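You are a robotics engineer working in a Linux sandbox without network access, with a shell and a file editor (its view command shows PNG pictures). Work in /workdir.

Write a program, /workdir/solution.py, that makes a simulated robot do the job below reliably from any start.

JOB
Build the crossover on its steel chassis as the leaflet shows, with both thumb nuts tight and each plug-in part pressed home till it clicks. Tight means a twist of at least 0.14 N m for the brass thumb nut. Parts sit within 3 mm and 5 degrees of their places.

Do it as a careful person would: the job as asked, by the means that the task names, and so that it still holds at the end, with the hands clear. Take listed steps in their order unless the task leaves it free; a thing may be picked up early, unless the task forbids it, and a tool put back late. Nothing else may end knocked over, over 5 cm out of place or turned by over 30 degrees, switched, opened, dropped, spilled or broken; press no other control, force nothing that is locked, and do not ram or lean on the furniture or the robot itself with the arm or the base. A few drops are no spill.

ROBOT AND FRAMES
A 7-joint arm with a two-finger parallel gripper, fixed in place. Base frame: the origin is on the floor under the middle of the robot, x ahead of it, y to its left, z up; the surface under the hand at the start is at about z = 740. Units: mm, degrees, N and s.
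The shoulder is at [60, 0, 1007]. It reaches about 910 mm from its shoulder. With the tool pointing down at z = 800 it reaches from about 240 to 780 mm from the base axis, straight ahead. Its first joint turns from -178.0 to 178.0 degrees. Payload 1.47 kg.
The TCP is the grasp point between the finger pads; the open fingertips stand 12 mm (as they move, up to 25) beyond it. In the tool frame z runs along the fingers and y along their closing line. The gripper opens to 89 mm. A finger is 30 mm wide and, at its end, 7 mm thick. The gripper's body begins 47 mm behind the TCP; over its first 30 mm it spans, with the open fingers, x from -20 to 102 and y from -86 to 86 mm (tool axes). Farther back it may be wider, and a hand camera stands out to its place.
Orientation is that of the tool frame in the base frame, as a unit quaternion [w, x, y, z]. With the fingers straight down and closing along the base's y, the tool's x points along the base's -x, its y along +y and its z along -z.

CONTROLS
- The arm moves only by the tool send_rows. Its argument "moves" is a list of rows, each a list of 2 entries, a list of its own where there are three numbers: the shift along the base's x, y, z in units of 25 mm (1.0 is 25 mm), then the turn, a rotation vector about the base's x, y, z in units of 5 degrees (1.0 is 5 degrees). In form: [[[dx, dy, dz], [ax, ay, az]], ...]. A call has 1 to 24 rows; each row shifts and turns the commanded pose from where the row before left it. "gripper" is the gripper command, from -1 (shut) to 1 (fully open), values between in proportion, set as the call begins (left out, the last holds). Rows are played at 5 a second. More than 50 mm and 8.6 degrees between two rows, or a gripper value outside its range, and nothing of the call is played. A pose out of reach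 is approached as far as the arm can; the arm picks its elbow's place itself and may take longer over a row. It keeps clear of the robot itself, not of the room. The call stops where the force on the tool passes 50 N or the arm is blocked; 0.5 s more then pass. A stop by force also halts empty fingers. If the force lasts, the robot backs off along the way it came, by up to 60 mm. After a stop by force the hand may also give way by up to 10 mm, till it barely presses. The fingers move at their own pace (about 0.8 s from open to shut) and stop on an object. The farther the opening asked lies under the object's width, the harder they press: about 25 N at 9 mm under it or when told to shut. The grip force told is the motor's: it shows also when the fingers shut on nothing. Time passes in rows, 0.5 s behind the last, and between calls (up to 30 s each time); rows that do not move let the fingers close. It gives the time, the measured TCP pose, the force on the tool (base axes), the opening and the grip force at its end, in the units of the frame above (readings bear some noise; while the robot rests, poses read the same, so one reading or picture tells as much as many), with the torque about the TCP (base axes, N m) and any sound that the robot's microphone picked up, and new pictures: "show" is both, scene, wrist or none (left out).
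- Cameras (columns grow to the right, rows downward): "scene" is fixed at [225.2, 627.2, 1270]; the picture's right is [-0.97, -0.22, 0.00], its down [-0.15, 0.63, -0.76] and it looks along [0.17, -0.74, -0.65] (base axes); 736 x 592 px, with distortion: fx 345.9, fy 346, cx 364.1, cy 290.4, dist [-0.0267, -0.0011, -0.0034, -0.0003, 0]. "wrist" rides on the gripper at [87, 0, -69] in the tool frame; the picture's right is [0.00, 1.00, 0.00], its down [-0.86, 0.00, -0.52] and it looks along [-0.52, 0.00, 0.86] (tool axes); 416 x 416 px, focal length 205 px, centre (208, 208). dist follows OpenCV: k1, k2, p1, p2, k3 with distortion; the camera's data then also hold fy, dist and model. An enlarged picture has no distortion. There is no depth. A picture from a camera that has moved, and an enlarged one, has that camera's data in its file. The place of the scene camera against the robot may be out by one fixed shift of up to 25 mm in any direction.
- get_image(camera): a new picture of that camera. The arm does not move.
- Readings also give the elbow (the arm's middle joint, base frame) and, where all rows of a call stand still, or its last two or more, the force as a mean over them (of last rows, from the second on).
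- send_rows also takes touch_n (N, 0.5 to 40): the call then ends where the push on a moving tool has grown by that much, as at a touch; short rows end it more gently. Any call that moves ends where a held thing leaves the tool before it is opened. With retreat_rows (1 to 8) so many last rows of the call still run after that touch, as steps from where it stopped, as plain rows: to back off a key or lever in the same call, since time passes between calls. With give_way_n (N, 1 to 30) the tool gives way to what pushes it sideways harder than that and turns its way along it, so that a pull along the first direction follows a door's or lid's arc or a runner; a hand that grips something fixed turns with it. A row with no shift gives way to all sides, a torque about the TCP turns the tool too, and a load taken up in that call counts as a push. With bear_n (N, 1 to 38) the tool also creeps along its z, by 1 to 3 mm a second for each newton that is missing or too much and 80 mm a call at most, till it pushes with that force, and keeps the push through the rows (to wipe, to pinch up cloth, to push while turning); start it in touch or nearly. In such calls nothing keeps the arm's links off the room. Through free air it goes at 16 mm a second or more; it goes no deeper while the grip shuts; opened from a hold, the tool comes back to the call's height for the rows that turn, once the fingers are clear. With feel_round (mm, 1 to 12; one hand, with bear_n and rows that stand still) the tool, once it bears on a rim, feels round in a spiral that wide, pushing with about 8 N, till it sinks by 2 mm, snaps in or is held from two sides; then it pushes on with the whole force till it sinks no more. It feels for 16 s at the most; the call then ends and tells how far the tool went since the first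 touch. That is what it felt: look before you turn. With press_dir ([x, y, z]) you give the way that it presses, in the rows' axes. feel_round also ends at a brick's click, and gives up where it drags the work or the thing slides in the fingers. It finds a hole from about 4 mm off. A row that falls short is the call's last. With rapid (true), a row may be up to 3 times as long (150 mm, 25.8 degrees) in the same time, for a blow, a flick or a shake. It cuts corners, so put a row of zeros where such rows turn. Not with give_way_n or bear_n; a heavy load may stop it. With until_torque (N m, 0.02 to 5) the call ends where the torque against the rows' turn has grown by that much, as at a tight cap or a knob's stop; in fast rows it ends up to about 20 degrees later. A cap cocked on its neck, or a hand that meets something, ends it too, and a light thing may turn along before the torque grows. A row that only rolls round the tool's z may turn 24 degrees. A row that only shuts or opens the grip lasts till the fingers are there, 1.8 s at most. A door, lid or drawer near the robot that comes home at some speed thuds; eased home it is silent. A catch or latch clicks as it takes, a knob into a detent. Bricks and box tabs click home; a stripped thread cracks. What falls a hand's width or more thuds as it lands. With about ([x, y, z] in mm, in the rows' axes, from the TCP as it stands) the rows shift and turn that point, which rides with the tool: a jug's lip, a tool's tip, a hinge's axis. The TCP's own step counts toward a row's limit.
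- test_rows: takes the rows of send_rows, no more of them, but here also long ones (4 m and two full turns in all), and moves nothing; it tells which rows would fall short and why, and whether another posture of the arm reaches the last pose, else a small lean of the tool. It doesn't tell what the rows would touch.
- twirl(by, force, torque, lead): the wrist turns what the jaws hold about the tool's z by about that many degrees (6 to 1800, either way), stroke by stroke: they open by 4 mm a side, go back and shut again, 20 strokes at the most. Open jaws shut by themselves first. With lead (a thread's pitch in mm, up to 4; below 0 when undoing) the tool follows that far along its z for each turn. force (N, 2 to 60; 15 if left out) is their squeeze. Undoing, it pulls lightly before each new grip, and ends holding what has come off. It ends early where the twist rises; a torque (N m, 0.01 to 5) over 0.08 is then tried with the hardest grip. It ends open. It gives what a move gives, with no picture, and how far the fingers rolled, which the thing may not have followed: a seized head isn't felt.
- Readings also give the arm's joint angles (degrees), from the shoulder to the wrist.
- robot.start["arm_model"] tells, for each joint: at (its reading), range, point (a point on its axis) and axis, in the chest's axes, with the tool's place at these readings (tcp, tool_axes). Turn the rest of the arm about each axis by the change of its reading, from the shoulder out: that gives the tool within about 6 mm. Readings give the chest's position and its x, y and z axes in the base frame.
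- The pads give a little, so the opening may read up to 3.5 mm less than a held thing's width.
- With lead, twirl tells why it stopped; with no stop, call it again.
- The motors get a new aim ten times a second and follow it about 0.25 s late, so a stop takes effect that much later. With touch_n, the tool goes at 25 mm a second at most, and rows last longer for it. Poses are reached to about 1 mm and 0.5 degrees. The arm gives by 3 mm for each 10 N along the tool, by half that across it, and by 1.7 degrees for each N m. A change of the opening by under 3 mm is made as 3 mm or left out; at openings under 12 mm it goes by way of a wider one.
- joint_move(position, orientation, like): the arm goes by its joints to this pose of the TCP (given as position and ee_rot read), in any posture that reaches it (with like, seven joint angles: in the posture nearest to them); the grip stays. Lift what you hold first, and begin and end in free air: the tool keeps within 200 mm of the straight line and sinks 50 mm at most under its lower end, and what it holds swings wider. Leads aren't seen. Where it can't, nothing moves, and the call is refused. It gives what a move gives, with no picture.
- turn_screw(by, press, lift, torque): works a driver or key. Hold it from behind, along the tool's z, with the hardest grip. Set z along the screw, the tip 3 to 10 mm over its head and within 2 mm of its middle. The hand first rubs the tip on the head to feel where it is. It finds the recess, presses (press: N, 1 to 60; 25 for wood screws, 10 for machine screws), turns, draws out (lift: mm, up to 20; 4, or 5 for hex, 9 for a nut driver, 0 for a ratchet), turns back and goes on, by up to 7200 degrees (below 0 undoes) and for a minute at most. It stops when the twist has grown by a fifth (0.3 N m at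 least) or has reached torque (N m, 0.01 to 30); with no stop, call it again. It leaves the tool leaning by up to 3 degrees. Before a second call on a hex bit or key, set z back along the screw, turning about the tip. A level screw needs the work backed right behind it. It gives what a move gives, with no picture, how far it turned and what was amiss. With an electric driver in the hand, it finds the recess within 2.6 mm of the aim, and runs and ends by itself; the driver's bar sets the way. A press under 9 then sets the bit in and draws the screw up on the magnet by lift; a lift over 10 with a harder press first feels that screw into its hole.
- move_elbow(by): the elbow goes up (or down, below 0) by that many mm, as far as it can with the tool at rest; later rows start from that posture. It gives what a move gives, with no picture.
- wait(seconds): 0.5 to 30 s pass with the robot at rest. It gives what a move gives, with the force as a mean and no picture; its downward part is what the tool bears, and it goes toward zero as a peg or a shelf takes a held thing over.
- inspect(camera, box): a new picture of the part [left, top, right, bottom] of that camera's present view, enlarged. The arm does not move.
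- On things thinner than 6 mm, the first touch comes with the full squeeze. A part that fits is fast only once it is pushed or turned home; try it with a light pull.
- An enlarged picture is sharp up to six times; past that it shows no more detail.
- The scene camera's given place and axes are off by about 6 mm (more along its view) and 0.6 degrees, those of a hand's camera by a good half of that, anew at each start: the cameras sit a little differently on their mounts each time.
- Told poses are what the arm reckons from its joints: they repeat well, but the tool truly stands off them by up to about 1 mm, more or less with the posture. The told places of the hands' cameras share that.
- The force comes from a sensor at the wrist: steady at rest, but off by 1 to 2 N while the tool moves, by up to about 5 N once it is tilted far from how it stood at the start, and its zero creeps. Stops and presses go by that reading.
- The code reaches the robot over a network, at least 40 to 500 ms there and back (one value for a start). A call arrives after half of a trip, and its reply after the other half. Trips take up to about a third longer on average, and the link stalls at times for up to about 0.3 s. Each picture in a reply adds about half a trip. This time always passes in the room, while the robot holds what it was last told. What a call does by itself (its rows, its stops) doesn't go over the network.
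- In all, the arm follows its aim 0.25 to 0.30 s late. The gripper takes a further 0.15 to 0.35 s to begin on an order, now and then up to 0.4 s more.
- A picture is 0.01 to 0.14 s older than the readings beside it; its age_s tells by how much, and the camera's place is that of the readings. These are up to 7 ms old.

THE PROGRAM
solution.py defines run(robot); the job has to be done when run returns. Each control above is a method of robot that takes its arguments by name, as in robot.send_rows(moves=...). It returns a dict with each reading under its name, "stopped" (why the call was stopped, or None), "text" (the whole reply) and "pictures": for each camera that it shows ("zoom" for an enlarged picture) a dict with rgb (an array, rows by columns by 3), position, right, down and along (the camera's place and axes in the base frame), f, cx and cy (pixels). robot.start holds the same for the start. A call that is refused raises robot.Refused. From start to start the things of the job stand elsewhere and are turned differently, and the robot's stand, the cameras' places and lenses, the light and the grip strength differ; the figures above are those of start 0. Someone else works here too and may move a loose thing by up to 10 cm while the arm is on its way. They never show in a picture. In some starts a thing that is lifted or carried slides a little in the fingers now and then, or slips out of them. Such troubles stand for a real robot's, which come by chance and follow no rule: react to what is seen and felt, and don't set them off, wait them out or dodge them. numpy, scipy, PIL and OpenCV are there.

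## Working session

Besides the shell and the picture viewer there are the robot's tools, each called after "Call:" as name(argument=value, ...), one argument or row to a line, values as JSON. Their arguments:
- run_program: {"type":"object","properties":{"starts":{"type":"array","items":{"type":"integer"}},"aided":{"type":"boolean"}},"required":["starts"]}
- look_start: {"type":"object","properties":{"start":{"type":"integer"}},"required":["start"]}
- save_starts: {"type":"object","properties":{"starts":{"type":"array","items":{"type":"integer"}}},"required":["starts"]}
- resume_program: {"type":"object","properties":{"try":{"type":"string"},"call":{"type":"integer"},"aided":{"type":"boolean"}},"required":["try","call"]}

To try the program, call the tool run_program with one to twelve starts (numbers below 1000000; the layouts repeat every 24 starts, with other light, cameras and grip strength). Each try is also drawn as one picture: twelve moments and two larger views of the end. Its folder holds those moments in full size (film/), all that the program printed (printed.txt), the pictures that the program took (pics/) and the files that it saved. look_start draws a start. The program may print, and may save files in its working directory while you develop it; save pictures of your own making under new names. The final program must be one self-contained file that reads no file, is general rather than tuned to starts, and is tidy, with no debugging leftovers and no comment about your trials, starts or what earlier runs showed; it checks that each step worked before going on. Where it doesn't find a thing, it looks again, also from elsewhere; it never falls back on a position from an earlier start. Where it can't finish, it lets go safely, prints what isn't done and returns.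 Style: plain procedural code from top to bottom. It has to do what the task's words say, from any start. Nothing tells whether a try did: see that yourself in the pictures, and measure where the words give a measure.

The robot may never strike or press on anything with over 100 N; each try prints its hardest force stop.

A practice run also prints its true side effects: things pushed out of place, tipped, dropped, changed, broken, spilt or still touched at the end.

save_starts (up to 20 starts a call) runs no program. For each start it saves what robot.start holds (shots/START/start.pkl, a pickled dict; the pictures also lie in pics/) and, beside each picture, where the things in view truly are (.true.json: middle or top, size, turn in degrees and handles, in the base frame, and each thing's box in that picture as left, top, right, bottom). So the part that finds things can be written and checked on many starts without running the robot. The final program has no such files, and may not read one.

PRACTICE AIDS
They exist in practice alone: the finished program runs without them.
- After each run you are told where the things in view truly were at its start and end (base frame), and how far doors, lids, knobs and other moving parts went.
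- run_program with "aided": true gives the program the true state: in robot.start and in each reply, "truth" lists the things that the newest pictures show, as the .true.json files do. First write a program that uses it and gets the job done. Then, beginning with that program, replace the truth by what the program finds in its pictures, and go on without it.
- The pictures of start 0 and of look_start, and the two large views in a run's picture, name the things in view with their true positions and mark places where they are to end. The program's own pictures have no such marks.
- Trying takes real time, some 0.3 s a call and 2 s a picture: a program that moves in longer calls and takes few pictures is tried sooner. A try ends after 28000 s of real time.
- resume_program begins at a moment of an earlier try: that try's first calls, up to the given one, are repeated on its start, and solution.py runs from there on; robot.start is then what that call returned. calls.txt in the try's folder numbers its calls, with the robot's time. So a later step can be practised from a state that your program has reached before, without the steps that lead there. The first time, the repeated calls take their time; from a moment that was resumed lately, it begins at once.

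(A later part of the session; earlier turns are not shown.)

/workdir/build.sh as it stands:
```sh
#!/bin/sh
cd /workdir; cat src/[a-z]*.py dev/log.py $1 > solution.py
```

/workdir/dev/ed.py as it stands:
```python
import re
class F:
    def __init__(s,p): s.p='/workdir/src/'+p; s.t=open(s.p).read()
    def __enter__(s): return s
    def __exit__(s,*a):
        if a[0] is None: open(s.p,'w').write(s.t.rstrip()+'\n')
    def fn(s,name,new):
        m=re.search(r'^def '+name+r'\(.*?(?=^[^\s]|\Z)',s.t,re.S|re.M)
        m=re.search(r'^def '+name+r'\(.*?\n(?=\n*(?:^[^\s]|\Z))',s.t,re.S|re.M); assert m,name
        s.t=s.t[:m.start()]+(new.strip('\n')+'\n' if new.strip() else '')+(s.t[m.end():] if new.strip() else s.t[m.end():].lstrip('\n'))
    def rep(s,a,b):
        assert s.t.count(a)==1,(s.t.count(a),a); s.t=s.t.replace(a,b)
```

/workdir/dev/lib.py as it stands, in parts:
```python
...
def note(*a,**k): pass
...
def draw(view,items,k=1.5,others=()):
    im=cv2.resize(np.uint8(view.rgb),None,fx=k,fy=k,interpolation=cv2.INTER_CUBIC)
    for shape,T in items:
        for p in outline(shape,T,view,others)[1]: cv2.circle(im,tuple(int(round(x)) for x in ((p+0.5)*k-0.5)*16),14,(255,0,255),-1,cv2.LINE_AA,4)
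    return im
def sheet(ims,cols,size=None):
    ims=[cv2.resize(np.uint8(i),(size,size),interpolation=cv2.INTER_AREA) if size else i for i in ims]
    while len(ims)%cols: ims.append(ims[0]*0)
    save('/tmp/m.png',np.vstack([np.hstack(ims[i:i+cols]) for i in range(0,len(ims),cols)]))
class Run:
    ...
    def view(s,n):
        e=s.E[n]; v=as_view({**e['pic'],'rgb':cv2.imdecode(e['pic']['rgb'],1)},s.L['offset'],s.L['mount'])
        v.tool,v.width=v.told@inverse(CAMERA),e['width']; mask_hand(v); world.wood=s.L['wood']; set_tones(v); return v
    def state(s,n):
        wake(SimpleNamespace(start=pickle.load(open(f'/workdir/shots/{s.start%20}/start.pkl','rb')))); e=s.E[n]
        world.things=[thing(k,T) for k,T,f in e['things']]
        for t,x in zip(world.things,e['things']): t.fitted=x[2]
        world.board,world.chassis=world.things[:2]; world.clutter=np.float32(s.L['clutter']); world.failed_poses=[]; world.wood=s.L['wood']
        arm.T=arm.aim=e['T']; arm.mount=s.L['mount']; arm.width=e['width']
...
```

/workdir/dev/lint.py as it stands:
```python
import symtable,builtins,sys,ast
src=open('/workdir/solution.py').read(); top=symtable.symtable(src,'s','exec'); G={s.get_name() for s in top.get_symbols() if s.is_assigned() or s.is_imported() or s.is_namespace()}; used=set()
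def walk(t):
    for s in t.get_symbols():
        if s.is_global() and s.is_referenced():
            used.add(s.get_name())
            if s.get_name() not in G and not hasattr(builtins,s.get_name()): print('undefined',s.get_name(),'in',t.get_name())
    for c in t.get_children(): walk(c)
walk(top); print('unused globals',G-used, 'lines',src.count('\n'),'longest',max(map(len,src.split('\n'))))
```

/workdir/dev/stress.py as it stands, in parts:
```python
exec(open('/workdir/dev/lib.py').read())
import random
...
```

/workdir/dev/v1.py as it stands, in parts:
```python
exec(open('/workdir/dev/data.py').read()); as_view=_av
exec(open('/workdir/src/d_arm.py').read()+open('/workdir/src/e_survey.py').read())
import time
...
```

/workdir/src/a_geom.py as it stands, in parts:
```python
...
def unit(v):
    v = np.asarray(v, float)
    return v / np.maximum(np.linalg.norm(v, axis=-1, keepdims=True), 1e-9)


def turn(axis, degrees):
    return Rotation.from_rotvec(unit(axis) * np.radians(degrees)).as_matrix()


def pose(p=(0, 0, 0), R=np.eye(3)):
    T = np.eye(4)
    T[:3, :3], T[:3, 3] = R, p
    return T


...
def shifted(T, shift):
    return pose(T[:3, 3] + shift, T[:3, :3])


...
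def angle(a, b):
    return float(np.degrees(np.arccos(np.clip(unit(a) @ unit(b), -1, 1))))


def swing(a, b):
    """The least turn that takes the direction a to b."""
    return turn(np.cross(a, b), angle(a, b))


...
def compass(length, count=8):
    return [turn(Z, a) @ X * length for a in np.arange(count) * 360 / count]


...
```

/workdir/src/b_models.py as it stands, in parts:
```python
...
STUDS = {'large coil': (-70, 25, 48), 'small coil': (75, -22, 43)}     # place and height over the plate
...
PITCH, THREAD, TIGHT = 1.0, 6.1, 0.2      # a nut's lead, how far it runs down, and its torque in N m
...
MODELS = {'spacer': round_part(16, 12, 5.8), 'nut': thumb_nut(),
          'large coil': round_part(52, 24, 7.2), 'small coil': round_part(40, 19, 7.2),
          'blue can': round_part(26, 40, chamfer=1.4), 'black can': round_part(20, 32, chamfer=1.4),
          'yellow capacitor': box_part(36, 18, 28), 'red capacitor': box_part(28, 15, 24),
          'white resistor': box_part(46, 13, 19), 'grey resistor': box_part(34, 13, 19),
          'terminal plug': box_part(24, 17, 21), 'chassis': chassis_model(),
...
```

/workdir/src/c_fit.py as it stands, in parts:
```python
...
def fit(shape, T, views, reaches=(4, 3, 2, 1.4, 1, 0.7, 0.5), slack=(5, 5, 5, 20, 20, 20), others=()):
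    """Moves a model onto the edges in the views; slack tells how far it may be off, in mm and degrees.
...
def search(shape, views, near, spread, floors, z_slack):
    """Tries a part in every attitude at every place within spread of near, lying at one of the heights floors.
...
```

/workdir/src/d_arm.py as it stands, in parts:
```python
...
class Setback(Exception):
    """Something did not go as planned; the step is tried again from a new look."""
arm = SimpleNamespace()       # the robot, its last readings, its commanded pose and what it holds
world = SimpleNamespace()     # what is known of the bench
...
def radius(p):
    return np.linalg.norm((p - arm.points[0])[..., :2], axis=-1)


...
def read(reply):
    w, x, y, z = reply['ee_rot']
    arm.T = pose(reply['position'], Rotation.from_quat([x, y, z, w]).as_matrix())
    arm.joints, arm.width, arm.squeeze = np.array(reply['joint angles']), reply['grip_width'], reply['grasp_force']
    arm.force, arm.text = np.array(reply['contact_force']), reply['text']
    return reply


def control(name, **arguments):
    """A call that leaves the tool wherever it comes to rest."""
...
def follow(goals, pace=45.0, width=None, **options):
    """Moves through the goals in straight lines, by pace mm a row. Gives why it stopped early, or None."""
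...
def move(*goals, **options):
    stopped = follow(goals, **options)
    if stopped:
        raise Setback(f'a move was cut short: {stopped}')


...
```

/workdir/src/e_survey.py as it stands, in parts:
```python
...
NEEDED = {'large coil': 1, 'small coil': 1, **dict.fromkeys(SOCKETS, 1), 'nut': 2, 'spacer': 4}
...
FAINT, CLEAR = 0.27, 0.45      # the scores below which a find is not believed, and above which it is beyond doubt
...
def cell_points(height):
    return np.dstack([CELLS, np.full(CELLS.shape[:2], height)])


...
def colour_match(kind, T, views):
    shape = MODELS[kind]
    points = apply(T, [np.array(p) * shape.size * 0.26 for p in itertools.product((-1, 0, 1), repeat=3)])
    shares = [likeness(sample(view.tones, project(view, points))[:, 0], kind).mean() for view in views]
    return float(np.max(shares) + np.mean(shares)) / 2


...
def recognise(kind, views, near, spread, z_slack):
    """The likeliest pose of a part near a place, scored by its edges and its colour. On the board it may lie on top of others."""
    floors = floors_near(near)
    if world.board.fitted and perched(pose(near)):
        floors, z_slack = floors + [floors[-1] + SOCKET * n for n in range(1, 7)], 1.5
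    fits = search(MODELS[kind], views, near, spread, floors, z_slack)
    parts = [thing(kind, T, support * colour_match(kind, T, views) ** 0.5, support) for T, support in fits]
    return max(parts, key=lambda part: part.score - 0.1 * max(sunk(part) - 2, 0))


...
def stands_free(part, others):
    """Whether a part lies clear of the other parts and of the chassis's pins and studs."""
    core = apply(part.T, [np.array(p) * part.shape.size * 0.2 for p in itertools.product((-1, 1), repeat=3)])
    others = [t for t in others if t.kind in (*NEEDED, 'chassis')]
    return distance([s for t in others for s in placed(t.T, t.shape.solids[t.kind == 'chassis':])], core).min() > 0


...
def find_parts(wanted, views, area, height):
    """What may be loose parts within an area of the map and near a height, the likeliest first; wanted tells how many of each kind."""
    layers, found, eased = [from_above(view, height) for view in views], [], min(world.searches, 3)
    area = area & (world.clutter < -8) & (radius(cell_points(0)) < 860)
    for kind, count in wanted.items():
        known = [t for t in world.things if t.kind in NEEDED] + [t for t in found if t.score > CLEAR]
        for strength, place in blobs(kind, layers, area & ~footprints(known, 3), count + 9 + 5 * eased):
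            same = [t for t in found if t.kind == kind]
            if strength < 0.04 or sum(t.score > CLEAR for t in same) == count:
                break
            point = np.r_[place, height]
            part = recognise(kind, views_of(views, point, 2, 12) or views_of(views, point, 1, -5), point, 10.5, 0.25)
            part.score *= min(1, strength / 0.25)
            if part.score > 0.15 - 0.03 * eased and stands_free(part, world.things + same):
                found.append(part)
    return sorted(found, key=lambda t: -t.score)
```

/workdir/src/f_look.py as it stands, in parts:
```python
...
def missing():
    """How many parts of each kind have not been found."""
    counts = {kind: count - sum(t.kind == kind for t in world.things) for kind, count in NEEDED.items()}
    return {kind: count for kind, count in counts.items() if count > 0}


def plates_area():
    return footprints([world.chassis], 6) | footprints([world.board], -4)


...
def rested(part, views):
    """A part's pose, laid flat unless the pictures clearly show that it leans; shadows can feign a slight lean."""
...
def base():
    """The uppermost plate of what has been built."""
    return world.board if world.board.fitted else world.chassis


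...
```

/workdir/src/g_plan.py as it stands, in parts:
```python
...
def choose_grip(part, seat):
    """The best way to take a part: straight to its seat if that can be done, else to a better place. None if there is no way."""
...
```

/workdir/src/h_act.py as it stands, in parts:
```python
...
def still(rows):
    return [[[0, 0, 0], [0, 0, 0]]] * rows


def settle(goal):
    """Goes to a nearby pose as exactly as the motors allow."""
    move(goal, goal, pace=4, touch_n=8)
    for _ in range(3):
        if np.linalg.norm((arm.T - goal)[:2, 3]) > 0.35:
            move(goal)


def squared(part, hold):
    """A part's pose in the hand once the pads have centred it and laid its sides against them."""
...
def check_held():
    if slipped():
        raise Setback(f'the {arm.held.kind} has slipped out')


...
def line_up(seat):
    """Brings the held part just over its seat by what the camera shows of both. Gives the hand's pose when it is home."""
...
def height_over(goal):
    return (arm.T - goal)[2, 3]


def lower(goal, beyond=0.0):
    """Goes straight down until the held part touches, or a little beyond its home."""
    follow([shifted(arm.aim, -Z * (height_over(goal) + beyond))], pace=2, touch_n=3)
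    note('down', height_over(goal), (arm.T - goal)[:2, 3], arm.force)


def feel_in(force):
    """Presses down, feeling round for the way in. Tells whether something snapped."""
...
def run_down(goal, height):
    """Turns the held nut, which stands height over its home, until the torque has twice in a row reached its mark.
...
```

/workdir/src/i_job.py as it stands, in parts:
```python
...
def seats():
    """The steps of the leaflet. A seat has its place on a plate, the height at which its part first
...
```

View /tmp/m.png

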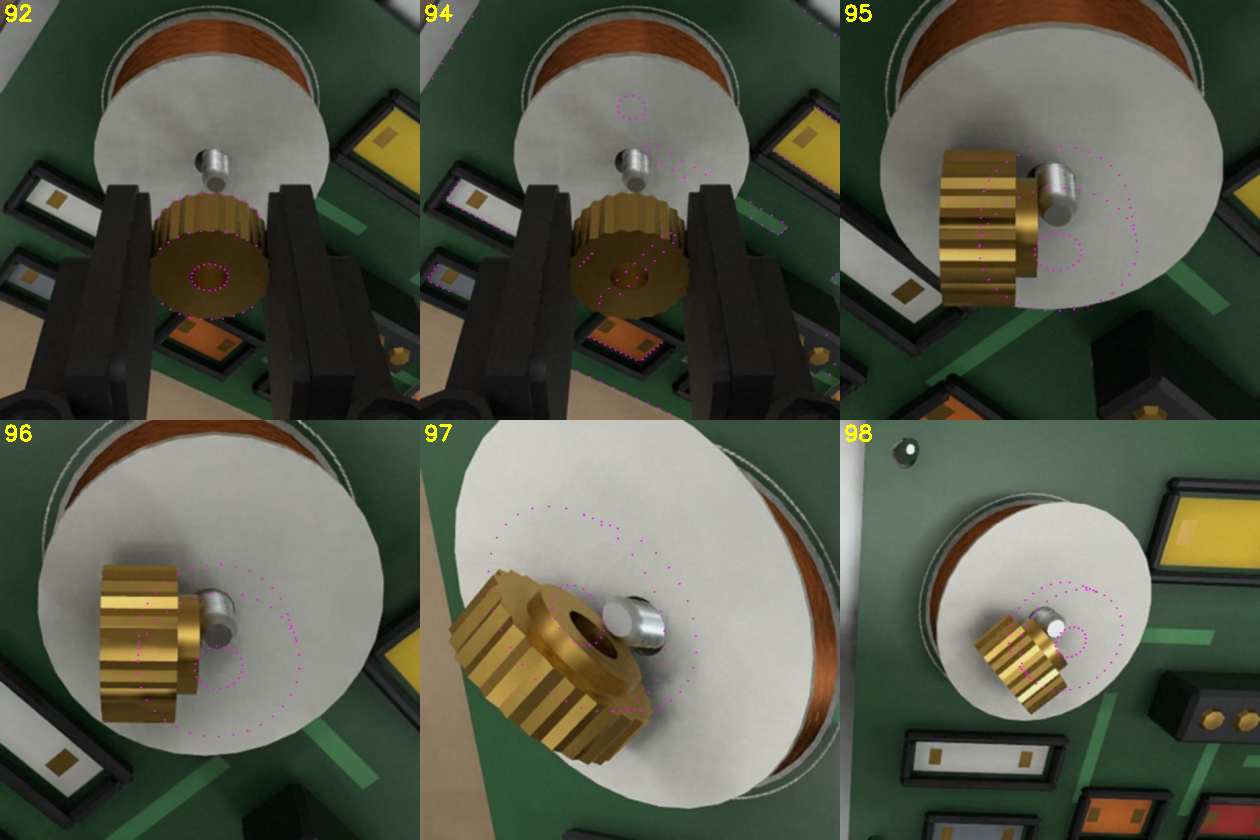

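```bash
cd /workdir && python3 - <<'EOF'
import glob,re
import numpy as np
rows=[]
for p in sorted(glob.glob('runs/0[012]*/trace.txt')):
    if int(p[5:8])<15: continue
    A=open(p).read().split('\n'); L=[(i,l) for i,l in enumerate(A) if l.startswith('* ')]
    for k,(i,l) in enumerate(L):
        if ' twirl ' in l and (' down ' in L[k-1][1] or ' felt ' in L[k-1][1]):
            d=L[k-1][1] if ' down ' in L[k-1][1] else L[k-2][1]
            felt=' felt ' in L[k-1][1]
            if ' down ' not in d or any('INJECT' in x[1] for x in L[k-3:k]): continue
            v=[float(x) for x in re.findall(r'-?\d+\.?\d*',d)]
            f=[float(x) for x in re.findall(r'-?\d+\.?\d*',L[k-1][1])]
            t=[float(x) for x in re.findall(r'-?\d+\.?\d*',l)]
            bad='nothing' in A[i-1]
            rows.append((np.hypot(f[4],f[5]),p[5:17],v[1],felt,f[1],np.hypot(f[2],f[3]),f[6],np.hypot(t[2],t[3]),t[4],t[-1],bad))
print(len(rows), 'bad',sum(r[-1] for r in rows),'felt',sum(r[3] for r in rows))
print('lat run down felt h off fz | twirl xy z rolled bad')
for r in sorted(rows,reverse=True)[:22]+[r for r in sorted(rows,reverse=True)[22:] if r[-1] or r[7]>2.5]: print(' '.join('%.1f'%x if isinstance(x,float) else str(x) for x in r))
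h=np.array([r[2] for r in rows]); print(np.histogram(h,[0,5,5.5,5.8,6,6.2,6.4,6.6,6.8,7.2,8,9,20]))
EOF
f=runs/023_start129/trace.txt; grep -n "^48[2-7] " $f | cut -c1-200; grep -n "does not run down" -B12 $f | tail -14 | grep '\*' | cut -c1-150
```

```text
120 bad 4 felt 32
lat run down felt h off fz | twirl xy z rolled bad
5.3 015_start11/ 8.0 True 6.5 1.0 2.6 0.9 0.3 1070.0 False
4.0 016_start25/ 6.8 True 6.4 2.2 0.4 2.0 1.2 300.0 False
3.6 023_start134 9.1 True 8.8 1.0 1.6 0.7 3.8 300.0 False
3.2 023_start129 6.6 False 6.6 0.5 -2.1 4.9 8.4 180.0 True
3.2 018_start65/ 6.3 False 6.3 0.9 -3.3 1.4 6.7 300.0 False
2.9 023_start126 6.4 False 6.4 1.0 -1.7 7.8 3.0 170.0 True
2.6 015_start10/ 7.1 False 7.1 0.5 0.1 1.8 -1.2 180.0 True
2.6 023_start133 5.9 False 5.9 0.7 -3.1 0.2 2.8 300.0 False
2.4 019_start104 6.0 False 6.0 0.9 -4.8 2.1 1.8 300.0 False
2.3 018_start65/ 6.7 False 6.7 0.9 -2.8 1.6 2.6 300.0 False
2.2 019_start101 6.7 False 6.7 0.3 0.1 0.4 1.3 300.0 False
1.9 018_start79/ 5.6 False 5.6 0.4 -2.6 1.1 0.3 300.0 False
1.8 017_start27/ 6.4 False 6.4 0.5 -3.6 0.8 2.8 300.0 False
1.7 021_start107 15.8 True 15.8 4.1 3.7 2.3 10.9 300.0 False
1.7 018_start77/ 5.9 False 5.9 0.8 0.4 1.1 0.2 300.0 False
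1.7 023_start135 6.7 False 6.7 0.6 1.1 0.4 5.8 300.0 False
1.6 023_start135 6.0 False 6.0 0.6 0.9 0.9 1.3 300.0 False
1.5 017_start67/ 7.1 True 7.1 0.3 0.2 0.9 1.6 300.0 False
1.5 021_start105 8.6 True 6.4 3.5 0.2 2.2 0.8 300.0 False
1.5 019_start100 6.9 True 6.9 0.1 1.1 0.8 1.4 300.0 False
1.4 015_start0/t 6.4 False 6.4 1.1 0.4 1.5 -0.2 1070.0 False
1.4 015_start7/t 6.0 False 6.0 0.5 0.2 0.5 0.6 1070.0 False
1.2 021_start106 14.7 True 15.2 4.0 3.3 2.6 10.0 300.0 False
1.1 023_start129 18.3 True 18.3 0.7 3.3 1.5 12.9 180.0 True
1.1 018_start82/ 8.2 True 5.8 3.6 1.2 4.7 1.2 300.0 False
1.0 019_start99/ 8.4 True 6.1 2.3 0.3 2.7 0.8 300.0 False
0.9 019_start97/ 9.0 True 6.9 2.4 0.4 2.5 2.2 300.0 False
0.5 018_start82/ 7.8 True 5.6 2.8 0.8 3.7 0.7 300.0 False
(array([ 1,  3,  6,  6, 22, 22, 16, 14,  8,  5, 12,  5]), array([ 0. ,  5. ,  5.5,  5.8,  6. ,  6.2,  6.4,  6.6,  6.8,  7.2,  8. ,
        9. , 20. ]))
466:482 1046.7 send_rows {'moves': 4, 'touch_n': 8} p[674.5, 176.6, 830.5] f[0.5, -0.2, 0.5] m[0.05, 0.06, 0.0] w21.2 j[16, 41, 1, 81, 0, 58, -6] 
467:483 1047.5 send_rows {'moves': 1} p[674.5, 176.7, 830.4] f[0.6, -0.1, 0.5] m[0.03, 0.07, 0.0] w21.2 j[16, 41, 1, 81, 0, 58, -6] 
468:484 1048.3 send_rows {'moves': 1} p[674.3, 177.0, 831.3] f[0.5, -0.2, 0.4] m[0.04, 0.06, -0.01] w21.2 j[16, 41, 0, 81, -1, 58, -6] 
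469:485 1049.1 send_rows {'moves': 1} p[674.4, 177.1, 831.2] f[0.4, -0.2, 0.5] m[0.04, 0.04, -0.01] w21.2 j[16, 41, 0, 81, -1, 58, -6] 
470:486 1050.4 send_rows {'moves': 6, 'touch_n': 3} p[674.4, 177.8, 826.6] f[3.2, 0.1, -2.1] m[0.09, 0.05, 0.01] w21.2 j[16, 41, 0, 81, -1, 57, -6] ["stopped in row 3: the force on the tool changed by
472:487 1071.1 twirl {'by': 300, 'lead': 1.0, 'torque': 0.2} p[674.7, 172.5, 833.2] f[1.2, -1.6, 1.4] m[0.0, 0.05, -0.01] w10.8 j[14, 40, 2, 82, -2, 58, -5] ['mean force: [1.51, -2.05, 2.02]', 'finger
683-* 705 felt 18.3 [0.61 0.30] [1.10 0.30 3.3]
685-* 706 twirl 5.6 [-1.30 -0.82 12.9] [0.50 -0.30 1.30] 180.0
689-* 710 home nut 0.15 [0.01 -0.01 4.1] 0.01 pic[174]
692-* 714 home nut 0.15 [0.27 0.45 -1.04] 0.28 pic[175, 176]
693:* 714 SETBACK the nut does not run down its stud
```

```bash
cd /workdir && python3 - <<'EOF'
import glob,re
import numpy as np
rows=[]
for p in sorted(glob.glob('runs/0[012]*/trace.txt')):
    if int(p[5:8])<16: continue
    A=open(p).read().split('\n'); L=[(i,l) for i,l in enumerate(A) if l.startswith('* ')]
    for k,(i,l) in enumerate(L):
        if ' twirl ' in l and ' twirl ' not in L[k-1][1]:
            tot=0;j=k
            while ' twirl ' in L[j][1]: tot+=float(L[j][1].split()[-1]); j+=1
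            prev=L[k-1][1].split()[2]
            f=[float(x) for x in re.findall(r'-?\d+\.?\d*',L[k-1][1])]
            pl=[x[1] for x in L[k-6:k] if ' plate ' in x[1]]
            rows.append((tot,prev,p[5:17],f[1:], any('INJECT' in x[1] for x in L[k-3:k])))
for kind in ('down','felt','grip'):
    t=np.array([r[0] for r in rows if r[1]==kind]); print(kind,len(t),np.histogram(t,[0,500,1900,2000,2100,2150,2200,2250,2300,2400,2500,2600,4000])[0])
for r in sorted(rows)[-14:]: print(r)
EOF
grep -n "twirl\|send_rows" runs/023_start126/calls.txt | sed -n '1p' ; grep -n "^41[3-8]" runs/023_start126/calls.txt | cut -c1-200; grep -n "^48[4-8]" runs/023_start129/calls.txt | cut -c1-200
```

```text
down 74 [ 2  0  0  0  0 60  2  1  9  0  0  0]
felt 33 [ 1  0  0  0  0 26  3  1  1  1  0  0]
grip 10 [0 0 0 0 0 7 1 0 1 1 0 0]
(2280.0, 'down', '019_start104', [6.0, -0.51, 0.77, 2.3, 0.6, -4.8], False)
(2300.0, 'down', '018_start65/', [6.7, 0.86, -0.04, 2.3, 0.2, -2.8], False)
(2334.0, 'down', '019_start101', [6.2, -0.08, 0.22, -0.7, -0.8, 0.4], False)
(2349.0, 'down', '023_start128', [6.0, 0.33, 0.19, 0.0, -0.9, 0.3], False)
(2355.0, 'down', '023_start133', [5.9, 0.64, 0.37, 2.1, 1.5, -3.1], False)
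(2357.0, 'down', '018_start65/', [6.3, 0.54, -0.73, 3.2, 0.1, -3.3], False)
(2364.0, 'down', '017_start27/', [6.4, 0.04, -0.49, 1.8, -0.3, -3.6], False)
(2365.0, 'down', '016_start38/', [6.3, 0.12, 0.69, -0.1, 0.2, 0.0], False)
(2375.0, 'felt', '021_start107', [15.8, 3.9, 1.16, -1.5, 0.9, 3.7], False)
(2381.0, 'down', '016_start26/', [6.3, 0.43, -0.7, 0.3, -0.1, 0.7], False)
(2389.0, 'down', '019_start103', [6.6, 0.02, 0.08, -0.1, -0.4, 0.4], False)
(2389.0, 'grip', '022_start115', [-0.5, -0.24, 0.13, 0.54], False)
(2400.0, 'grip', '022_start123', [0.4, -0.45, -0.39, 0.26], False)
(2427.0, 'felt', '021_start106', [15.2, 3.6, 1.67, 0.2, 1.2, 3.3], False)
2:2 4.0 s send_rows
413:413 634.5 s inspect
414:414 636.2 s send_rows
415:415 637.2 s send_rows
416:416 638.5 s send_rows
417:417 658.8 s twirl
418:418 660.1 s send_rows
484:484 1048.3 s send_rows
485:485 1049.1 s send_rows
486:486 1050.4 s send_rows
487:487 1071.1 s twirl
488:488 1072.3 s send_rows
```

```bash
cd /workdir && cat > solution.py <<'EOF'
import numpy as np
S=[[0,0,0],[0,0,0]]
def run(robot):
    st={'r':robot.start}
    home=np.array([643.0,283.2,819.9])
    def P(): return np.array(st['r']['position'])
    def call(tag,name='send_rows',quiet=False,**k):
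        r=st['r']=getattr(robot,name)(**k)
        if not quiet: print(' ',tag,np.round(P()-home,1),np.round(r['contact_force'],1),r['grip_width'],round(r['joint angles'][6]),(r['stopped'] or '')[:40])
        return r
    def go(d,n=1,tag='',quiet=True,**k): return call(tag,moves=[[list(np.array(d,float)/n/25),[0,0,0]]]*n,quiet=quiet,**k)
    def roll(by,tag,quiet=False,**k):
        n=int(np.ceil(abs(by)/20)); return call(tag,moves=[[[0,0,0],[0,0,-by/n/5]]]*n,quiet=quiet,**k)
    print(np.round(P()-home,1),st['r']['contact_force'])
    for i,off in enumerate([None,(0,0),(1.2,-1.2),(-1.2,1.2),(1.2,1.2),(-1.2,-1.2),(0,-1.9),(1.9,0)]):
        print('offset',off)
        if off is not None:
            for _ in range(3): go(home+(*off,11)-P())
            go((0,0,-11),6,'down',False,touch_n=3)
        call('seat',moves=[S]*5,bear_n=3,give_way_n=1)
        roll(140,'roll',bear_n=3,give_way_n=1)
        go((0,0,3),3,'pull',False,touch_n=5)
        roll(-160,'back',give_way_n=1)
        go((0,0,5),3,'lift',False,touch_n=4)
        roll(20,'',True)
EOF
```

```text
(no output)
```

Call:
resume_program(
  try="023_start126",
  call=416,
)

```text
start 126: the program ran to its end; ended at 748 s after 76 calls; force stops 0; side effects: xo nut1 is still touched; picture: runs/024_start126/film.png
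truly, at the start (base frame, mm): crossover chassis middle [681.0, 219.0, 770.0], turned -92.0 degrees; nylon spacer middle [564.0, 327.0, 746.0], turned 53.0 degrees; circuit board middle [513.0, 496.0, 768.0], turned -130.0 degrees; large copper coil middle [740.0, 15.0, 760.0], turned -90.0 degrees; small copper coil middle [716.0, -52.0, 757.0], turned -31.0 degrees; brass thumb nut middle [775.0, -151.0, 754.0], turned -58.0 degrees; brass thumb nut middle [708.0, -114.0, 754.0], turned 65.0 degrees; can capacitor middle [670.0, 20.0, 768.0], turned -90.0 degrees; can capacitor middle [629.0, 4.0, 758.0], turned -13.0 degrees; film capacitor middle [641.0, -56.0, 757.0], turned -103.0 degrees; film capacitor middle [560.0, -4.0, 755.0], turned 130.0 degrees; ceramic resistor middle [595.0, -137.0, 754.0], turned 86.0 degrees; ceramic resistor middle [529.0, -78.0, 749.0], turned 88.0 degrees; terminal plug middle [530.0, -133.0, 748.0], turned -150.0 degrees; blue shorts middle [453.0, -343.0, 830.0], its own corners (two of the hem, then the upper outer ends) [[473.0, -299.0, 807.0], [324.0, -316.0, 765.0], [343.0, -412.0, 773.0], [486.0, -419.0, 764.0]], the middle of its top edge [385.0, -355.0, 780.0], 18% lying open; beige shorts middle [450.0, -333.0, 770.0], its own corners (two of the hem, then the upper outer ends) [[459.0, -288.0, 745.0], [328.0, -298.0, 745.0], [330.0, -402.0, 749.0], [479.0, -427.0, 746.0]], the middle of its top edge [373.0, -354.0, 745.0], 18% lying open
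truly, at the end (base frame, mm): crossover chassis middle [608.0, 218.0, 770.0], turned -100.0 degrees; circuit board middle [607.0, 219.0, 775.0], turned -100.0 degrees; large copper coil middle [644.0, 283.0, 779.0], turned 155.0 degrees; small copper coil middle [573.0, 149.0, 777.0], turned 35.0 degrees; brass thumb nut middle [644.0, 283.0, 810.0], turned -18.0 degrees; can capacitor middle [670.0, 20.0, 768.0], turned -90.0 degrees; can capacitor middle [630.0, 4.0, 758.0], turned -14.0 degrees; film capacitor middle [641.0, -56.0, 757.0], turned -103.0 degrees; film capacitor middle [560.0, -4.0, 755.0], turned 130.0 degrees; ceramic resistor middle [595.0, -137.0, 754.0], turned 86.0 degrees; ceramic resistor middle [529.0, -78.0, 749.0], turned 88.0 degrees; terminal plug middle [530.0, -133.0, 748.0], turned -150.0 degrees; circuit board rest middle [665.0, 510.0, 750.0], turned -90.0 degrees; crossover leaflet middle [945.0, 209.0, 873.0], turned -90.0 degrees; component board middle [665.0, -60.0, 744.0], turned -90.0 degrees
6.4] [ 0.3 -0.7  0.8] 21.8 1 stopped in row 4: the force on the tool 
  seat [ 1.  -0.6  6.4] [-0.1 -1.3  3.1] 21.8 1 
  roll [ 1.3 -0.3  6. ] [1.2 1.7 2.8] 21.8 130 
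  pull [ 1.3 -0.4  6. ] [ 3.3  2.6 -2. ] 21.8 130 
  back [ 0.8 -0.8  8. ] [-0.3 -0.1  0.5] 21.8 -17 
  lift [ 0.6 -1.  13.6] [ 0.  -0.2  0.2] 21.8 -17 
offset (1.2, -1.2)
  down [ 0.8 -0.8  6.7] [-0.4  0.1  0.8] 21.8 2 stopped in row 4: the force on the tool 
  seat [ 0.7 -0.7  6.7] [-2.2  0.1  4.3] 21.8 2 
  roll [ 1.6 -0.3  6.4] [2.3 0.6 2.3] 21.8 130 
  pull [ 1.6 -0.4  6.3] [0.6 0.3 1.1] 21.8 130 stopped in row 3: the force on the tool 
  back [ 0.9 -0.2  6.5] [-0.3 -0.4  0.6] 21.8 -16 
  lift [ 0.7 -0.3 11.5] [-0.3 -0.1  0.5] 21.8 -16 
offset (-1.2, 1.2)
  down [-1.8  1.8  8.7] [-0.5 -0.3  1.1] 21.8 3 stopped in row 4: the force on the tool 
  seat [-1.7  1.8  8.7] [-0.1 -0.2  3. ] 21.8 3 
  roll [-1.8  1.6  8.7] [0.7 0.1 1.4] 21.8 131 
  pull [-1.9  1.6 10.7] [-0.1 -0.1  0.2] 21.8 131 
  back [-1.5  1.8 11.2] [ 0.1 -0.3  0.3] 21.8 -15 
  lift [-1.5  1.9 16.4] [-0.2 -0.3  0.2] 21.8 -15 
offset (1.2, 1.2)
  down [ 1.3 -0.2  6.8] [-1.2 -2.8  1.3] 21.8 3 stopped in row 4: the force on the tool 
  seat [ 1.3 -0.2  6.8] [-0.5 -1.4  3.1] 21.8 3 
  roll [ 1.5 -0.4  6.3] [ 0.  -0.5  3.2] 21.8 131 
  pull [ 1.5 -0.4  6.4] [ 2.7  0.7 -2.5] 21.8 131 
  back [ 0.9 -0.2  8.7] [ 0.1 -0.1  0.3] 21.1 -15 
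  lift [ 0.5 -0.5 13.1] [ 0.2 -0.1  0.1] 21.1 -15 
offset (-1.2, -1.2)
  down [-1.  -0.8  8.9] [-0.3 -0.5  0.9] 21.1 3 stopped in row 4: the force on the tool 
  seat [-1.  -1.   8.9] [-1.2 -0.3  3.9] 21.1 3 
  roll [-0.9 -0.8  8.9] [-0.1  0.7  3. ] 21.1 131 
  pull [-1.3  0.4  9.5] [ 0.1 -0.2  0.2] 21.1 131 
  back [-1.3  0.3  9.4] [-0.1 -0.3 -0.1] 21.1 -15 
  lift [-1.3 -0.5 14.9] [ 0.  -0.1  0. ] 21.1 -15 
offset (0, -1.9)
  down [-0.3 -1.7  8.8] [-0.3 -0.2  0.8] 21.1 3 stopped in row 3: the force on the tool 
  seat [-0.2 -1.6  8.8] [-0.6 -0.4  2.8] 21.1 3 
  roll [-0.3 -1.   8.9] [0.1 0.8 2.8] 21.1 131 
  pull [-0.7 -1.9 10.6] [-0.1 -0.2 -0.2] 21.1 131 
  back [-0.2 -2.3 10.3] [ 0.  -0.1 -0.1] 21.1 -15 
  lift [-0.6 -1.2 15.2] [-0.1 -0.3  0. ] 21.1 -15 
offset (1.9, 0)
  down [1.7 0.1 7. ] [-0.2 -0.4  0.7] 21.1 4 stopped in row 4: the force on the tool 
  seat [1.7 0.  7. ] [-1.6 -1.1  3.5] 21.1 4 
  roll [ 1.6 -0.6  6.4] [-0.5 -1.4  3.3] 21.1 131 
  pull [ 1.7 -0.6  6.4] [ 1.1 -1.9 -2.9] 21.1 131 
  back [1.6 0.5 8.1] [ 0.2 -0.1 -0.1] 21.1 -14 
  lift [ 1.4  0.3 12.8] [ 0.1 -0.2  0. ] 21.1 -14
```

```bash
cd /workdir && head -9 runs/024_start126/printed.txt; cat dev/lib.py; f=runs/023_start129/trace.txt; grep -n "^\(69[6-9]\|70[0-5]\) " $f | cut -c1-230; sed -n '/^\* 425 SETBACK/,/^\* 433/p' runs/023_start126/trace.txt | cut -c1-120
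```

```text
[ 0.6 -1.   6.3] [2.7, -1.0, -1.7]
offset None
  seat [ 0.7 -0.9  6.2] [ 1.9 -0.8  2. ] 21.8 0 
  roll [1.4 0.  5.8] [2.  1.3 2.3] 21.8 129 
  pull [1.4 0.  5.8] [0.8 0.3 1. ] 21.8 129 stopped in row 3: the force on the tool 
  back [ 1.1 -1.   6.5] [-0.2 -0.3  0.8] 21.8 -18 
  lift [ 0.2 -0.8 12.1] [-0.2 -0.3  0.2] 21.8 -18 
offset (0, 0)
  down [ 1.  -0.6  6.4] [ 0.3 -0.7  0.8] 21.8 1 stopped in row 4: the force on the tool 
import glob,pickle,sys,time
exec(''.join(open(f).read() for f in sorted(glob.glob('/workdir/src/[a-z]*.py'))))
np.set_printoptions(suppress=True,linewidth=200,precision=2)
def note(*a,**k): pass
def save(f,im): cv2.imwrite(f,np.ascontiguousarray(np.uint8(np.clip(im,0,255))[...,::-1]))
def draw(view,items,k=1.5,others=()):
    im=cv2.resize(np.uint8(view.rgb),None,fx=k,fy=k,interpolation=cv2.INTER_CUBIC)
    for shape,T in items:
        for p in outline(shape,T,view,others)[1]: cv2.circle(im,tuple(int(round(x)) for x in ((p+0.5)*k-0.5)*16),14,(255,0,255),-1,cv2.LINE_AA,4)
    return im
def sheet(ims,cols,size=None):
    ims=[cv2.resize(np.uint8(i),(size,size),interpolation=cv2.INTER_AREA) if size else i for i in ims]
    while len(ims)%cols: ims.append(ims[0]*0)
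    save('/tmp/m.png',np.vstack([np.hstack(ims[i:i+cols]) for i in range(0,len(ims),cols)]))
class Run:
    def __init__(s,name):
        s.L=pickle.load(open(f'/workdir/runs/{name}/log.pkl','rb')); s.E={e['n']:e for e in s.L['views']}; s.start=int(name.split('start')[1].split('_')[0])
        s.notes=[l.split() for l in open(f'/workdir/runs/{name}/trace.txt') if l.startswith('*')]
    def view(s,n):
        e=s.E[n]; v=as_view({**e['pic'],'rgb':cv2.imdecode(e['pic']['rgb'],1)},s.L['offset'],s.L['mount'])
        v.tool,v.width=v.told@inverse(CAMERA),e['width']; mask_hand(v); world.wood=s.L['wood']; set_tones(v); return v
    def state(s,n):
        wake(SimpleNamespace(start=pickle.load(open(f'/workdir/shots/{s.start%20}/start.pkl','rb')))); e=s.E[n]
        world.things=[thing(k,T) for k,T,f in e['things']]
        for t,x in zip(world.things,e['things']): t.fitted=x[2]
        world.board,world.chassis=world.things[:2]; world.clutter=np.float32(s.L['clutter']); world.failed_poses=[]; world.wood=s.L['wood']
        arm.T=arm.aim=e['T']; arm.mount=s.L['mount']; arm.width=e['width']
    def thing(s,n,kind): return [T for k,T,f in s.E[n]['things'] if k==kind]
def bundle(build,p,cases,reaches=(1.5,1,1,.7,.7,.5,.5),prior=1.0):
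    """cases: [T,views,slack,others]; refines the dict p."""
    keys=list(p); p0=np.array([p[k] for k in keys],float); x=p0.copy(); gone=[np.zeros(6) for _ in cases]
    for reach in reaches:
        shape=build(**dict(zip(keys,x))); pert=[build(**dict(zip(keys,x+1e-4*np.eye(len(x))[j]))) for j in range(len(x))]
        m=len(x); H=np.zeros((m+6*len(cases),)*2); g=np.zeros(len(H)); sup=[]
        for i,(T,views,slack,others) in enumerate(cases):
            a=m+6*i; st=0.5/np.r_[slack[:3],np.radians(slack[3:])]**2; H[a:a+6,a:a+6]+=np.diag(st); g[a:a+6]-=st*gone[i]
            for v in views:
                P,W,s,w=edge_equations(shape,T,v,reach,others)
                if not len(P): continue
                J=np.zeros((len(P),len(H))); J[:,a:a+6]=np.c_[W,np.cross(P-T[:3,3],W)]
                for j,sh in enumerate(pert):
                    Q=outline(sh,T,v,others)[0]
                    if len(Q)==len(P): J[:,j]=((Q-P)*W).sum(1)/1e-4
                H+=(J.T*w)@J; g+=J.T@(w*s); sup.append(w.mean())
        H[:m,:m]+=np.eye(m)*0.5/prior**2; g[:m]-=0.5/prior**2*(x-p0)
        d=np.linalg.solve(H,g); x+=d[:m]
        for i,c in enumerate(cases): c[0]=nudged(c[0],d[m+6*i:m+6*i+6]); gone[i]+=d[m+6*i:m+6*i+6]
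    sd=np.sqrt(np.diag(np.linalg.inv(H))[:m])*0.25
    print(' '.join(f'{k}={a:.2f}({b:.2f})' for k,a,b in zip(keys,x,sd)),'support %.2f'%np.mean(sup)); return dict(zip(keys,x))
672:696 1327.2 send_rows {'moves': 3, 'touch_n': 8} p[674.5, 176.1, 842.6] f[0.7, -0.3, 0.7] m[0.06, 0.06, -0.01] w21.6 j[16, 40, 0, 80, 0, 60, -4] 
675:699 1329.2 send_rows {'moves': 4, 'touch_n': 8} p[675.2, 178.0, 838.1] f[-0.4, -1.1, 8.1] m[-0.07, 0.1, -0.01] w21.6 j[17, 40, 0, 81, 0, 58, -4] 
676:700 1330.0 send_rows {'moves': 1} p[675.2, 177.7, 838.2] f[-2.6, -0.9, 16.9] m[-0.22, 0.18, -0.05] w21.6 j[16, 40, 0, 81, 0, 58, -4] 
677:701 1330.8 send_rows {'moves': 1} p[675.5, 177.8, 838.1] f[-3.8, -0.8, 25.3] m[-0.35, 0.27, -0.07] w21.6 j[16, 41, 0, 80, 0, 59, -4] 
678:702 1331.7 send_rows {'moves': 1} p[676.5, 177.8, 838.4] f[-5.2, -0.6, 34.2] m[-0.54, 0.38, -0.1] w21.6 j[16, 41, 0, 80, 0, 58, -4] 
679:703 1332.8 send_rows {'moves': 10, 'touch_n': 3} p[676.8, 178.7, 838.5] f[0.0, 0.0, 3.9] m[-0.03, 0.08, -0.03] w21.6 j[17, 41, 0, 80, 0, 58, -4] ["stopped in row 3: the force on the tool changed by as much as was asked; the co
681:704 1349.6 send_rows {'moves': 6, 'bear_n': 4, 'feel_round': 3, 'press_dir': [0, 0, -1]} p[675.2, 178.4, 838.2] f[1.2, 0.2, 4.2] m[0.04, 0.06, 0.01] w21.6 j[16, 40, 0, 81, -1, 58, -4] ['mean force: [0.37, -0.51, 4.65]', 'the t
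682:705 1350.5 send_rows {'moves': 1} p[674.7, 177.4, 838.5] f[1.1, 0.3, 3.3] m[0.05, 0.05, 0.0] w21.6 j[16, 40, 0, 81, -1, 58, -4] 
* 425 SETBACK the nut does not run down its stud
426 668.2 send_rows {'moves': 4} p[559.2, 213.2, 1009.2] f[-0.6, -0.7, 0.0] m[0.14, -0.06, 0.06] w89.0 j[28, 2, -3, 112,
428 670.0 send_rows {'moves': 4} p[560.6, 353.6, 1010.2] f[-0.5, -0.5, 0.5] m[0.11, -0.06, 0.04] w89.0 j[36, 17, 3, 92, 
430 676.6 joint_move {} p[599.2, 337.6, 863.6] f[-0.3, -0.5, 0.8] m[0.11, -0.03, 0.02] w89.0 j[32, 38, 1, 80, 0, 62, 40]
432 679.1 joint_move {} p[560.7, 256.2, 863.2] f[0.0, -0.2, 0.5] m[0.05, 0.02, 0.03] w89.0 j[29, 24, -2, 103, 1, 53, 45]
* 433 seat nut 0.12 0.24 [-0.12 0.32 6.5] 1.07 pic[98, 99]
```

```bash
cd /workdir && cat > /tmp/e2.py <<'EOF'
import sys; sys.path.insert(0,'/workdir/dev')
from ed import F
with F('e_survey.py') as f:
    f.rep("        known = [t for t in world.things if t.kind in NEEDED] + [t for t in found if t.score > CLEAR]\n",
          "        known = solid + [t for t in found if t.score > CLEAR]\n")
    f.rep("    for kind, count in wanted.items():\n        known = solid +","    for kind, count in wanted.items():\n        known = blocking +")
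    f.rep("(radius(cell_points(0)) < 860)\n","(radius(cell_points(0)) < 860)\n    blocking = [t for t in world.things if t.kind in NEEDED and not (t.fitted and t.kind in STUDS)]\n")
    f.rep('''the likeliest first; wanted tells how many of each kind."""''','''the likeliest first; wanted tells how many of each kind.
    The known parts are left out of the search, but for the fitted coils, on whose tops something may lie."""''')
with F('h_act.py') as f:
    f.fn('settle','''def settle(goal):
    """Goes down to a nearby pose as exactly as the motors allow."""
    move(goal, goal, pace=4, touch_n=8)
    if height_over(goal) > 2.5:
        raise Setback('something is in the way')
    for _ in range(3):
        if np.linalg.norm((arm.T - goal)[:2, 3]) > 0.35:
            move(goal)
''')
    f.fn('screw_on','''def thread_catches():
    """Turns the held nut a little under a light press, and tells by a light pull whether it is on the thread."""
    control('send_rows', moves=still(4) + [[[0, 0, 0], [0, 0, -4]]] * 5, bear_n=3, give_way_n=1)
    at = arm.T
    follow([shifted(at, 7 * Z)], pace=1.5, touch_n=8)
    note('pull', height_over(at), arm.force)
    if height_over(at) > 2:
        return False
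    move(at)
    return True


def screw_on(seat):
    """Starts a nut on its stud and runs it down. The fingers hold on until the thread has caught, or the nut might topple."""
    goal = line_up(seat)
    for again in range(4):
        lower(goal)
        check_held()
        if again or height_over(goal) > THREAD + 1.2:
            feel_in(4)
            note('felt', height_over(goal), (arm.T - goal)[:2, 3], arm.force)
        if thread_catches():
            return run_down(goal, THREAD - PITCH / 4)
        move(shifted(goal, Z * (seat.entry + 3)))
    raise Setback('the nut does not catch its thread')
''')
EOF
python3 /tmp/e2.py && python3 dev/lint.py && cat > /tmp/t1.py <<'EOF'
exec(open('/workdir/dev/lib.py').read())
for name,ns in (('023_start126',(427,429)),('023_start129',(497,499))):
    R=Run(name); print([n for n in R.E if ns[0]-4<n<ns[1]+6])
    R.state(ns[0]); views=[R.view(n) for n in ns]; print(missing())
    t=time.time()
    ps=find_parts(missing(),views,plates_area(),base().T[2,3]+20)
    print([(p.kind,round(p.score,2),p.T[:3,3],p.T[:3,2]) for p in ps],time.time()-t)
    p=ps[0]; v2=[R.view(n) for n in (ns[1]+2,ns[1]+4)]
    s=recognise('nut',v2,p.T[:3,3],13.5,1.0); print(s.score,s.support,s.T[:3,3],s.T[:3,2],stands_free(s,[t for t in world.things if t.fitted]))
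    s.T=rested(s,v2); world.things.append(s)
    seat=[x for x in seats() if x.kind=='nut'][0]
    pl=choose_grip(s,seat); print(pl and (pl.cost,pl.direct,pl.width,pl.bite,pl.opening,angle(pl.T[:3,2],-Z),pl.lean))
EOF
OMP_NUM_THREADS=1 python3 /tmp/t1.py
```

```text
unused globals {'run'} lines 25 longest 158
[425, 427, 429, 431, 433]
{'nut': 1}
[('nut', np.float64(0.26), array([636.32, 290.78, 795.16]), array([-0.07,  0.17,  0.98]))] 5.228819370269775
0.1967641226926926 0.24209967258671924 [637.53 291.36 807.79] [ 0.88  0.48 -0.01] True
(np.float64(17.606904555388837), False, np.float64(21.6), np.float64(7.4999999999999964), np.float64(31.6), 0.0, np.float64(62.0))
[495, 497, 499, 501, 503]
{'nut': 1}
[('nut', np.float64(0.26), array([668.32, 166.27, 800.9 ]), array([ 0.38, -0.93,  0.01]))] 3.5303170680999756
0.18206770712121947 0.2354444747346808 [671.07 166.55 804.07] [ 0.9   0.03 -0.43] True
(np.float64(25.942585692527516), False, np.float64(21.6), np.float64(5.917899144255112), np.float64(31.6), 0.0, np.float64(25.22663112031131))
```

```bash
cd /workdir && cat > /tmp/t2.py <<'EOF'
exec(open('/workdir/dev/lib.py').read())
ims=[]
for name,ns,c,stud in (('023_start126',(431,433),(637,291,802),(643.7,283)),('023_start129',(501,503),(669,168,802),(674.7,178.5))):
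    R=Run(name); R.state(ns[0]); v2=[R.view(n) for n in ns]
    ax=unit(np.r_[np.array(c[:2])-stud,0]); best=None
    for by in (-20,-10,0,10,20):
      for sh in [0*X,*compass(2,4)]:
        T=pose(np.array(c)+sh,turn(Z,by)@swing(Z,ax)); f=fit(MODELS['nut'],T,v2,(3,2.5,2,1.5,1.2,1,.7,.5,.5),(3,3,1.5,20,20,20))
        if not best or f[1]>best[1]: best=f
    print(best[1],best[0][:3,3],best[0][:3,2],colour_match('nut',best[0],v2))
    ims+=[draw(v,[(MODELS['nut'],best[0])],2.5)[250:800,250:800] for v in v2]
sheet(ims,2,550)
EOF
OMP_NUM_THREADS=1 python3 /tmp/t2.py
```

```text
0.5964585043424734 [637.78 291.02 802.06] [-0.59  0.81 -0.  ] 0.5992110371589661
0.1896024716749854 [670.17 165.82 801.63] [-0.72 -0.69 -0.06] 0.5705045461654663
```

View /tmp/m.png

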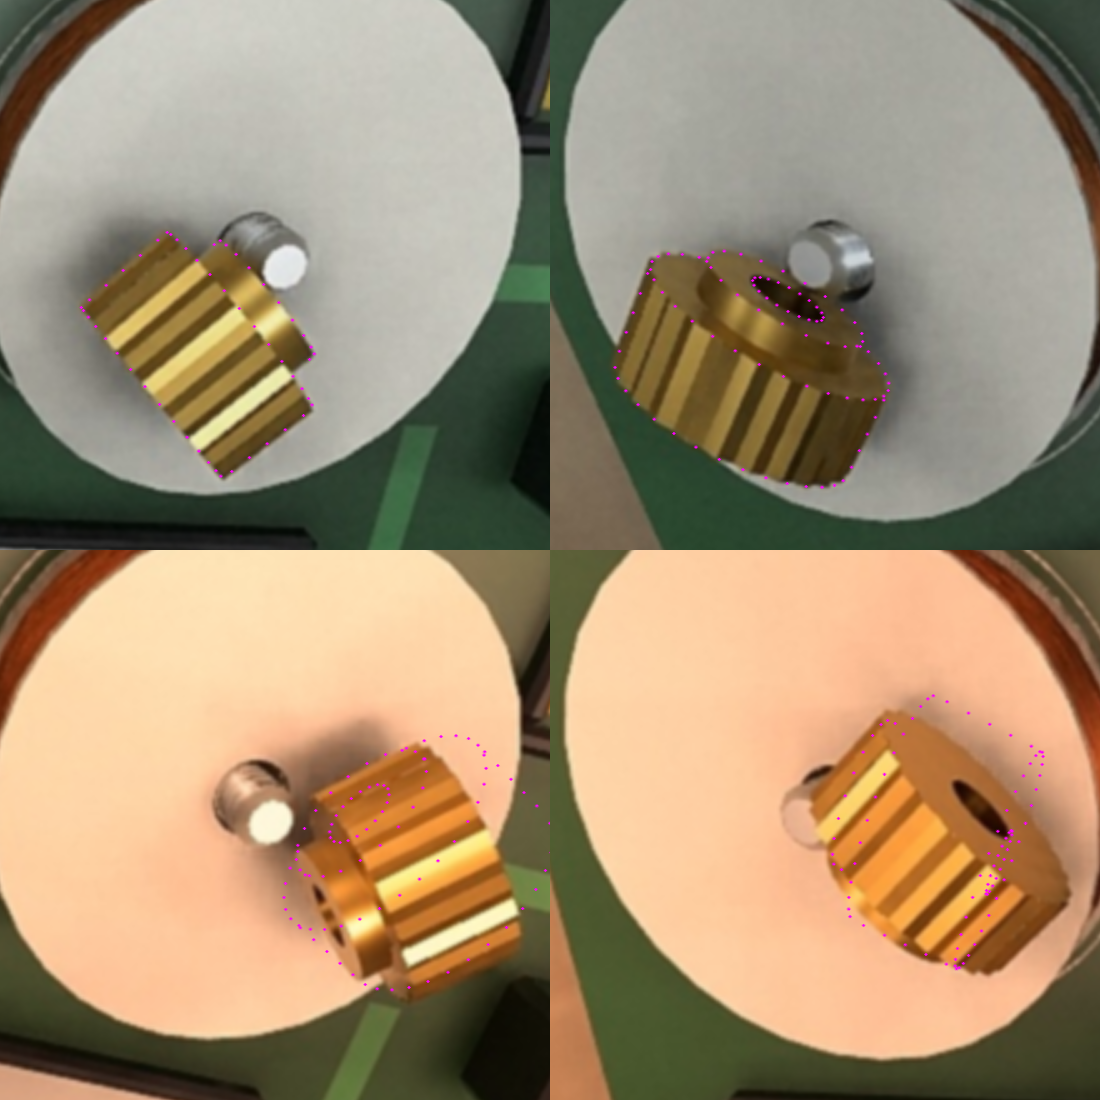

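```bash
cd /workdir && cat > /tmp/e3.py <<'EOF'
import sys; sys.path.insert(0,'/workdir/dev')
from ed import F
with F('e_survey.py') as f:
    f.rep("    fits = search(MODELS[kind], views, near, spread, floors, z_slack)\n",
          "    fits = [f for i in range(0, len(floors), 2) for f in search(MODELS[kind], views, near, spread, floors[i:i + 2], z_slack)]\n")
EOF
python3 /tmp/e3.py && ./build.sh && python3 dev/lint.py; OMP_NUM_THREADS=1 python3 /tmp/t1.py
```

```text
unused globals set() lines 2027 longest 284
[425, 427, 429, 431, 433]
{'nut': 1}
[('nut', np.float64(0.26), array([636.47, 290.64, 795.24]), array([-0.09,  0.2 ,  0.98]))] 9.188233375549316
0.49376176168135966 0.6084706818812169 [637.79 290.97 802.19] [-0.59  0.81 -0.01] True
(np.float64(18.134753239041114), False, np.float64(21.6), np.float64(5.703955092681009), np.float64(31.6), 8.999999999999984, np.float64(62.0))
[495, 497, 499, 501, 503]
{'nut': 1}
[('nut', np.float64(0.25), array([668.15, 166.56, 801.78]), array([ 0.42, -0.91, -0.01]))] 6.346092700958252
0.49173428302739425 0.6510239795754031 [667.76 166.54 802.07] [ 0.38 -0.93 -0.  ] True
(np.float64(17.97049488813492), False, np.float64(21.6), np.float64(5.703955092680299), np.float64(31.6), 8.999999999999984, np.float64(62.0))
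```

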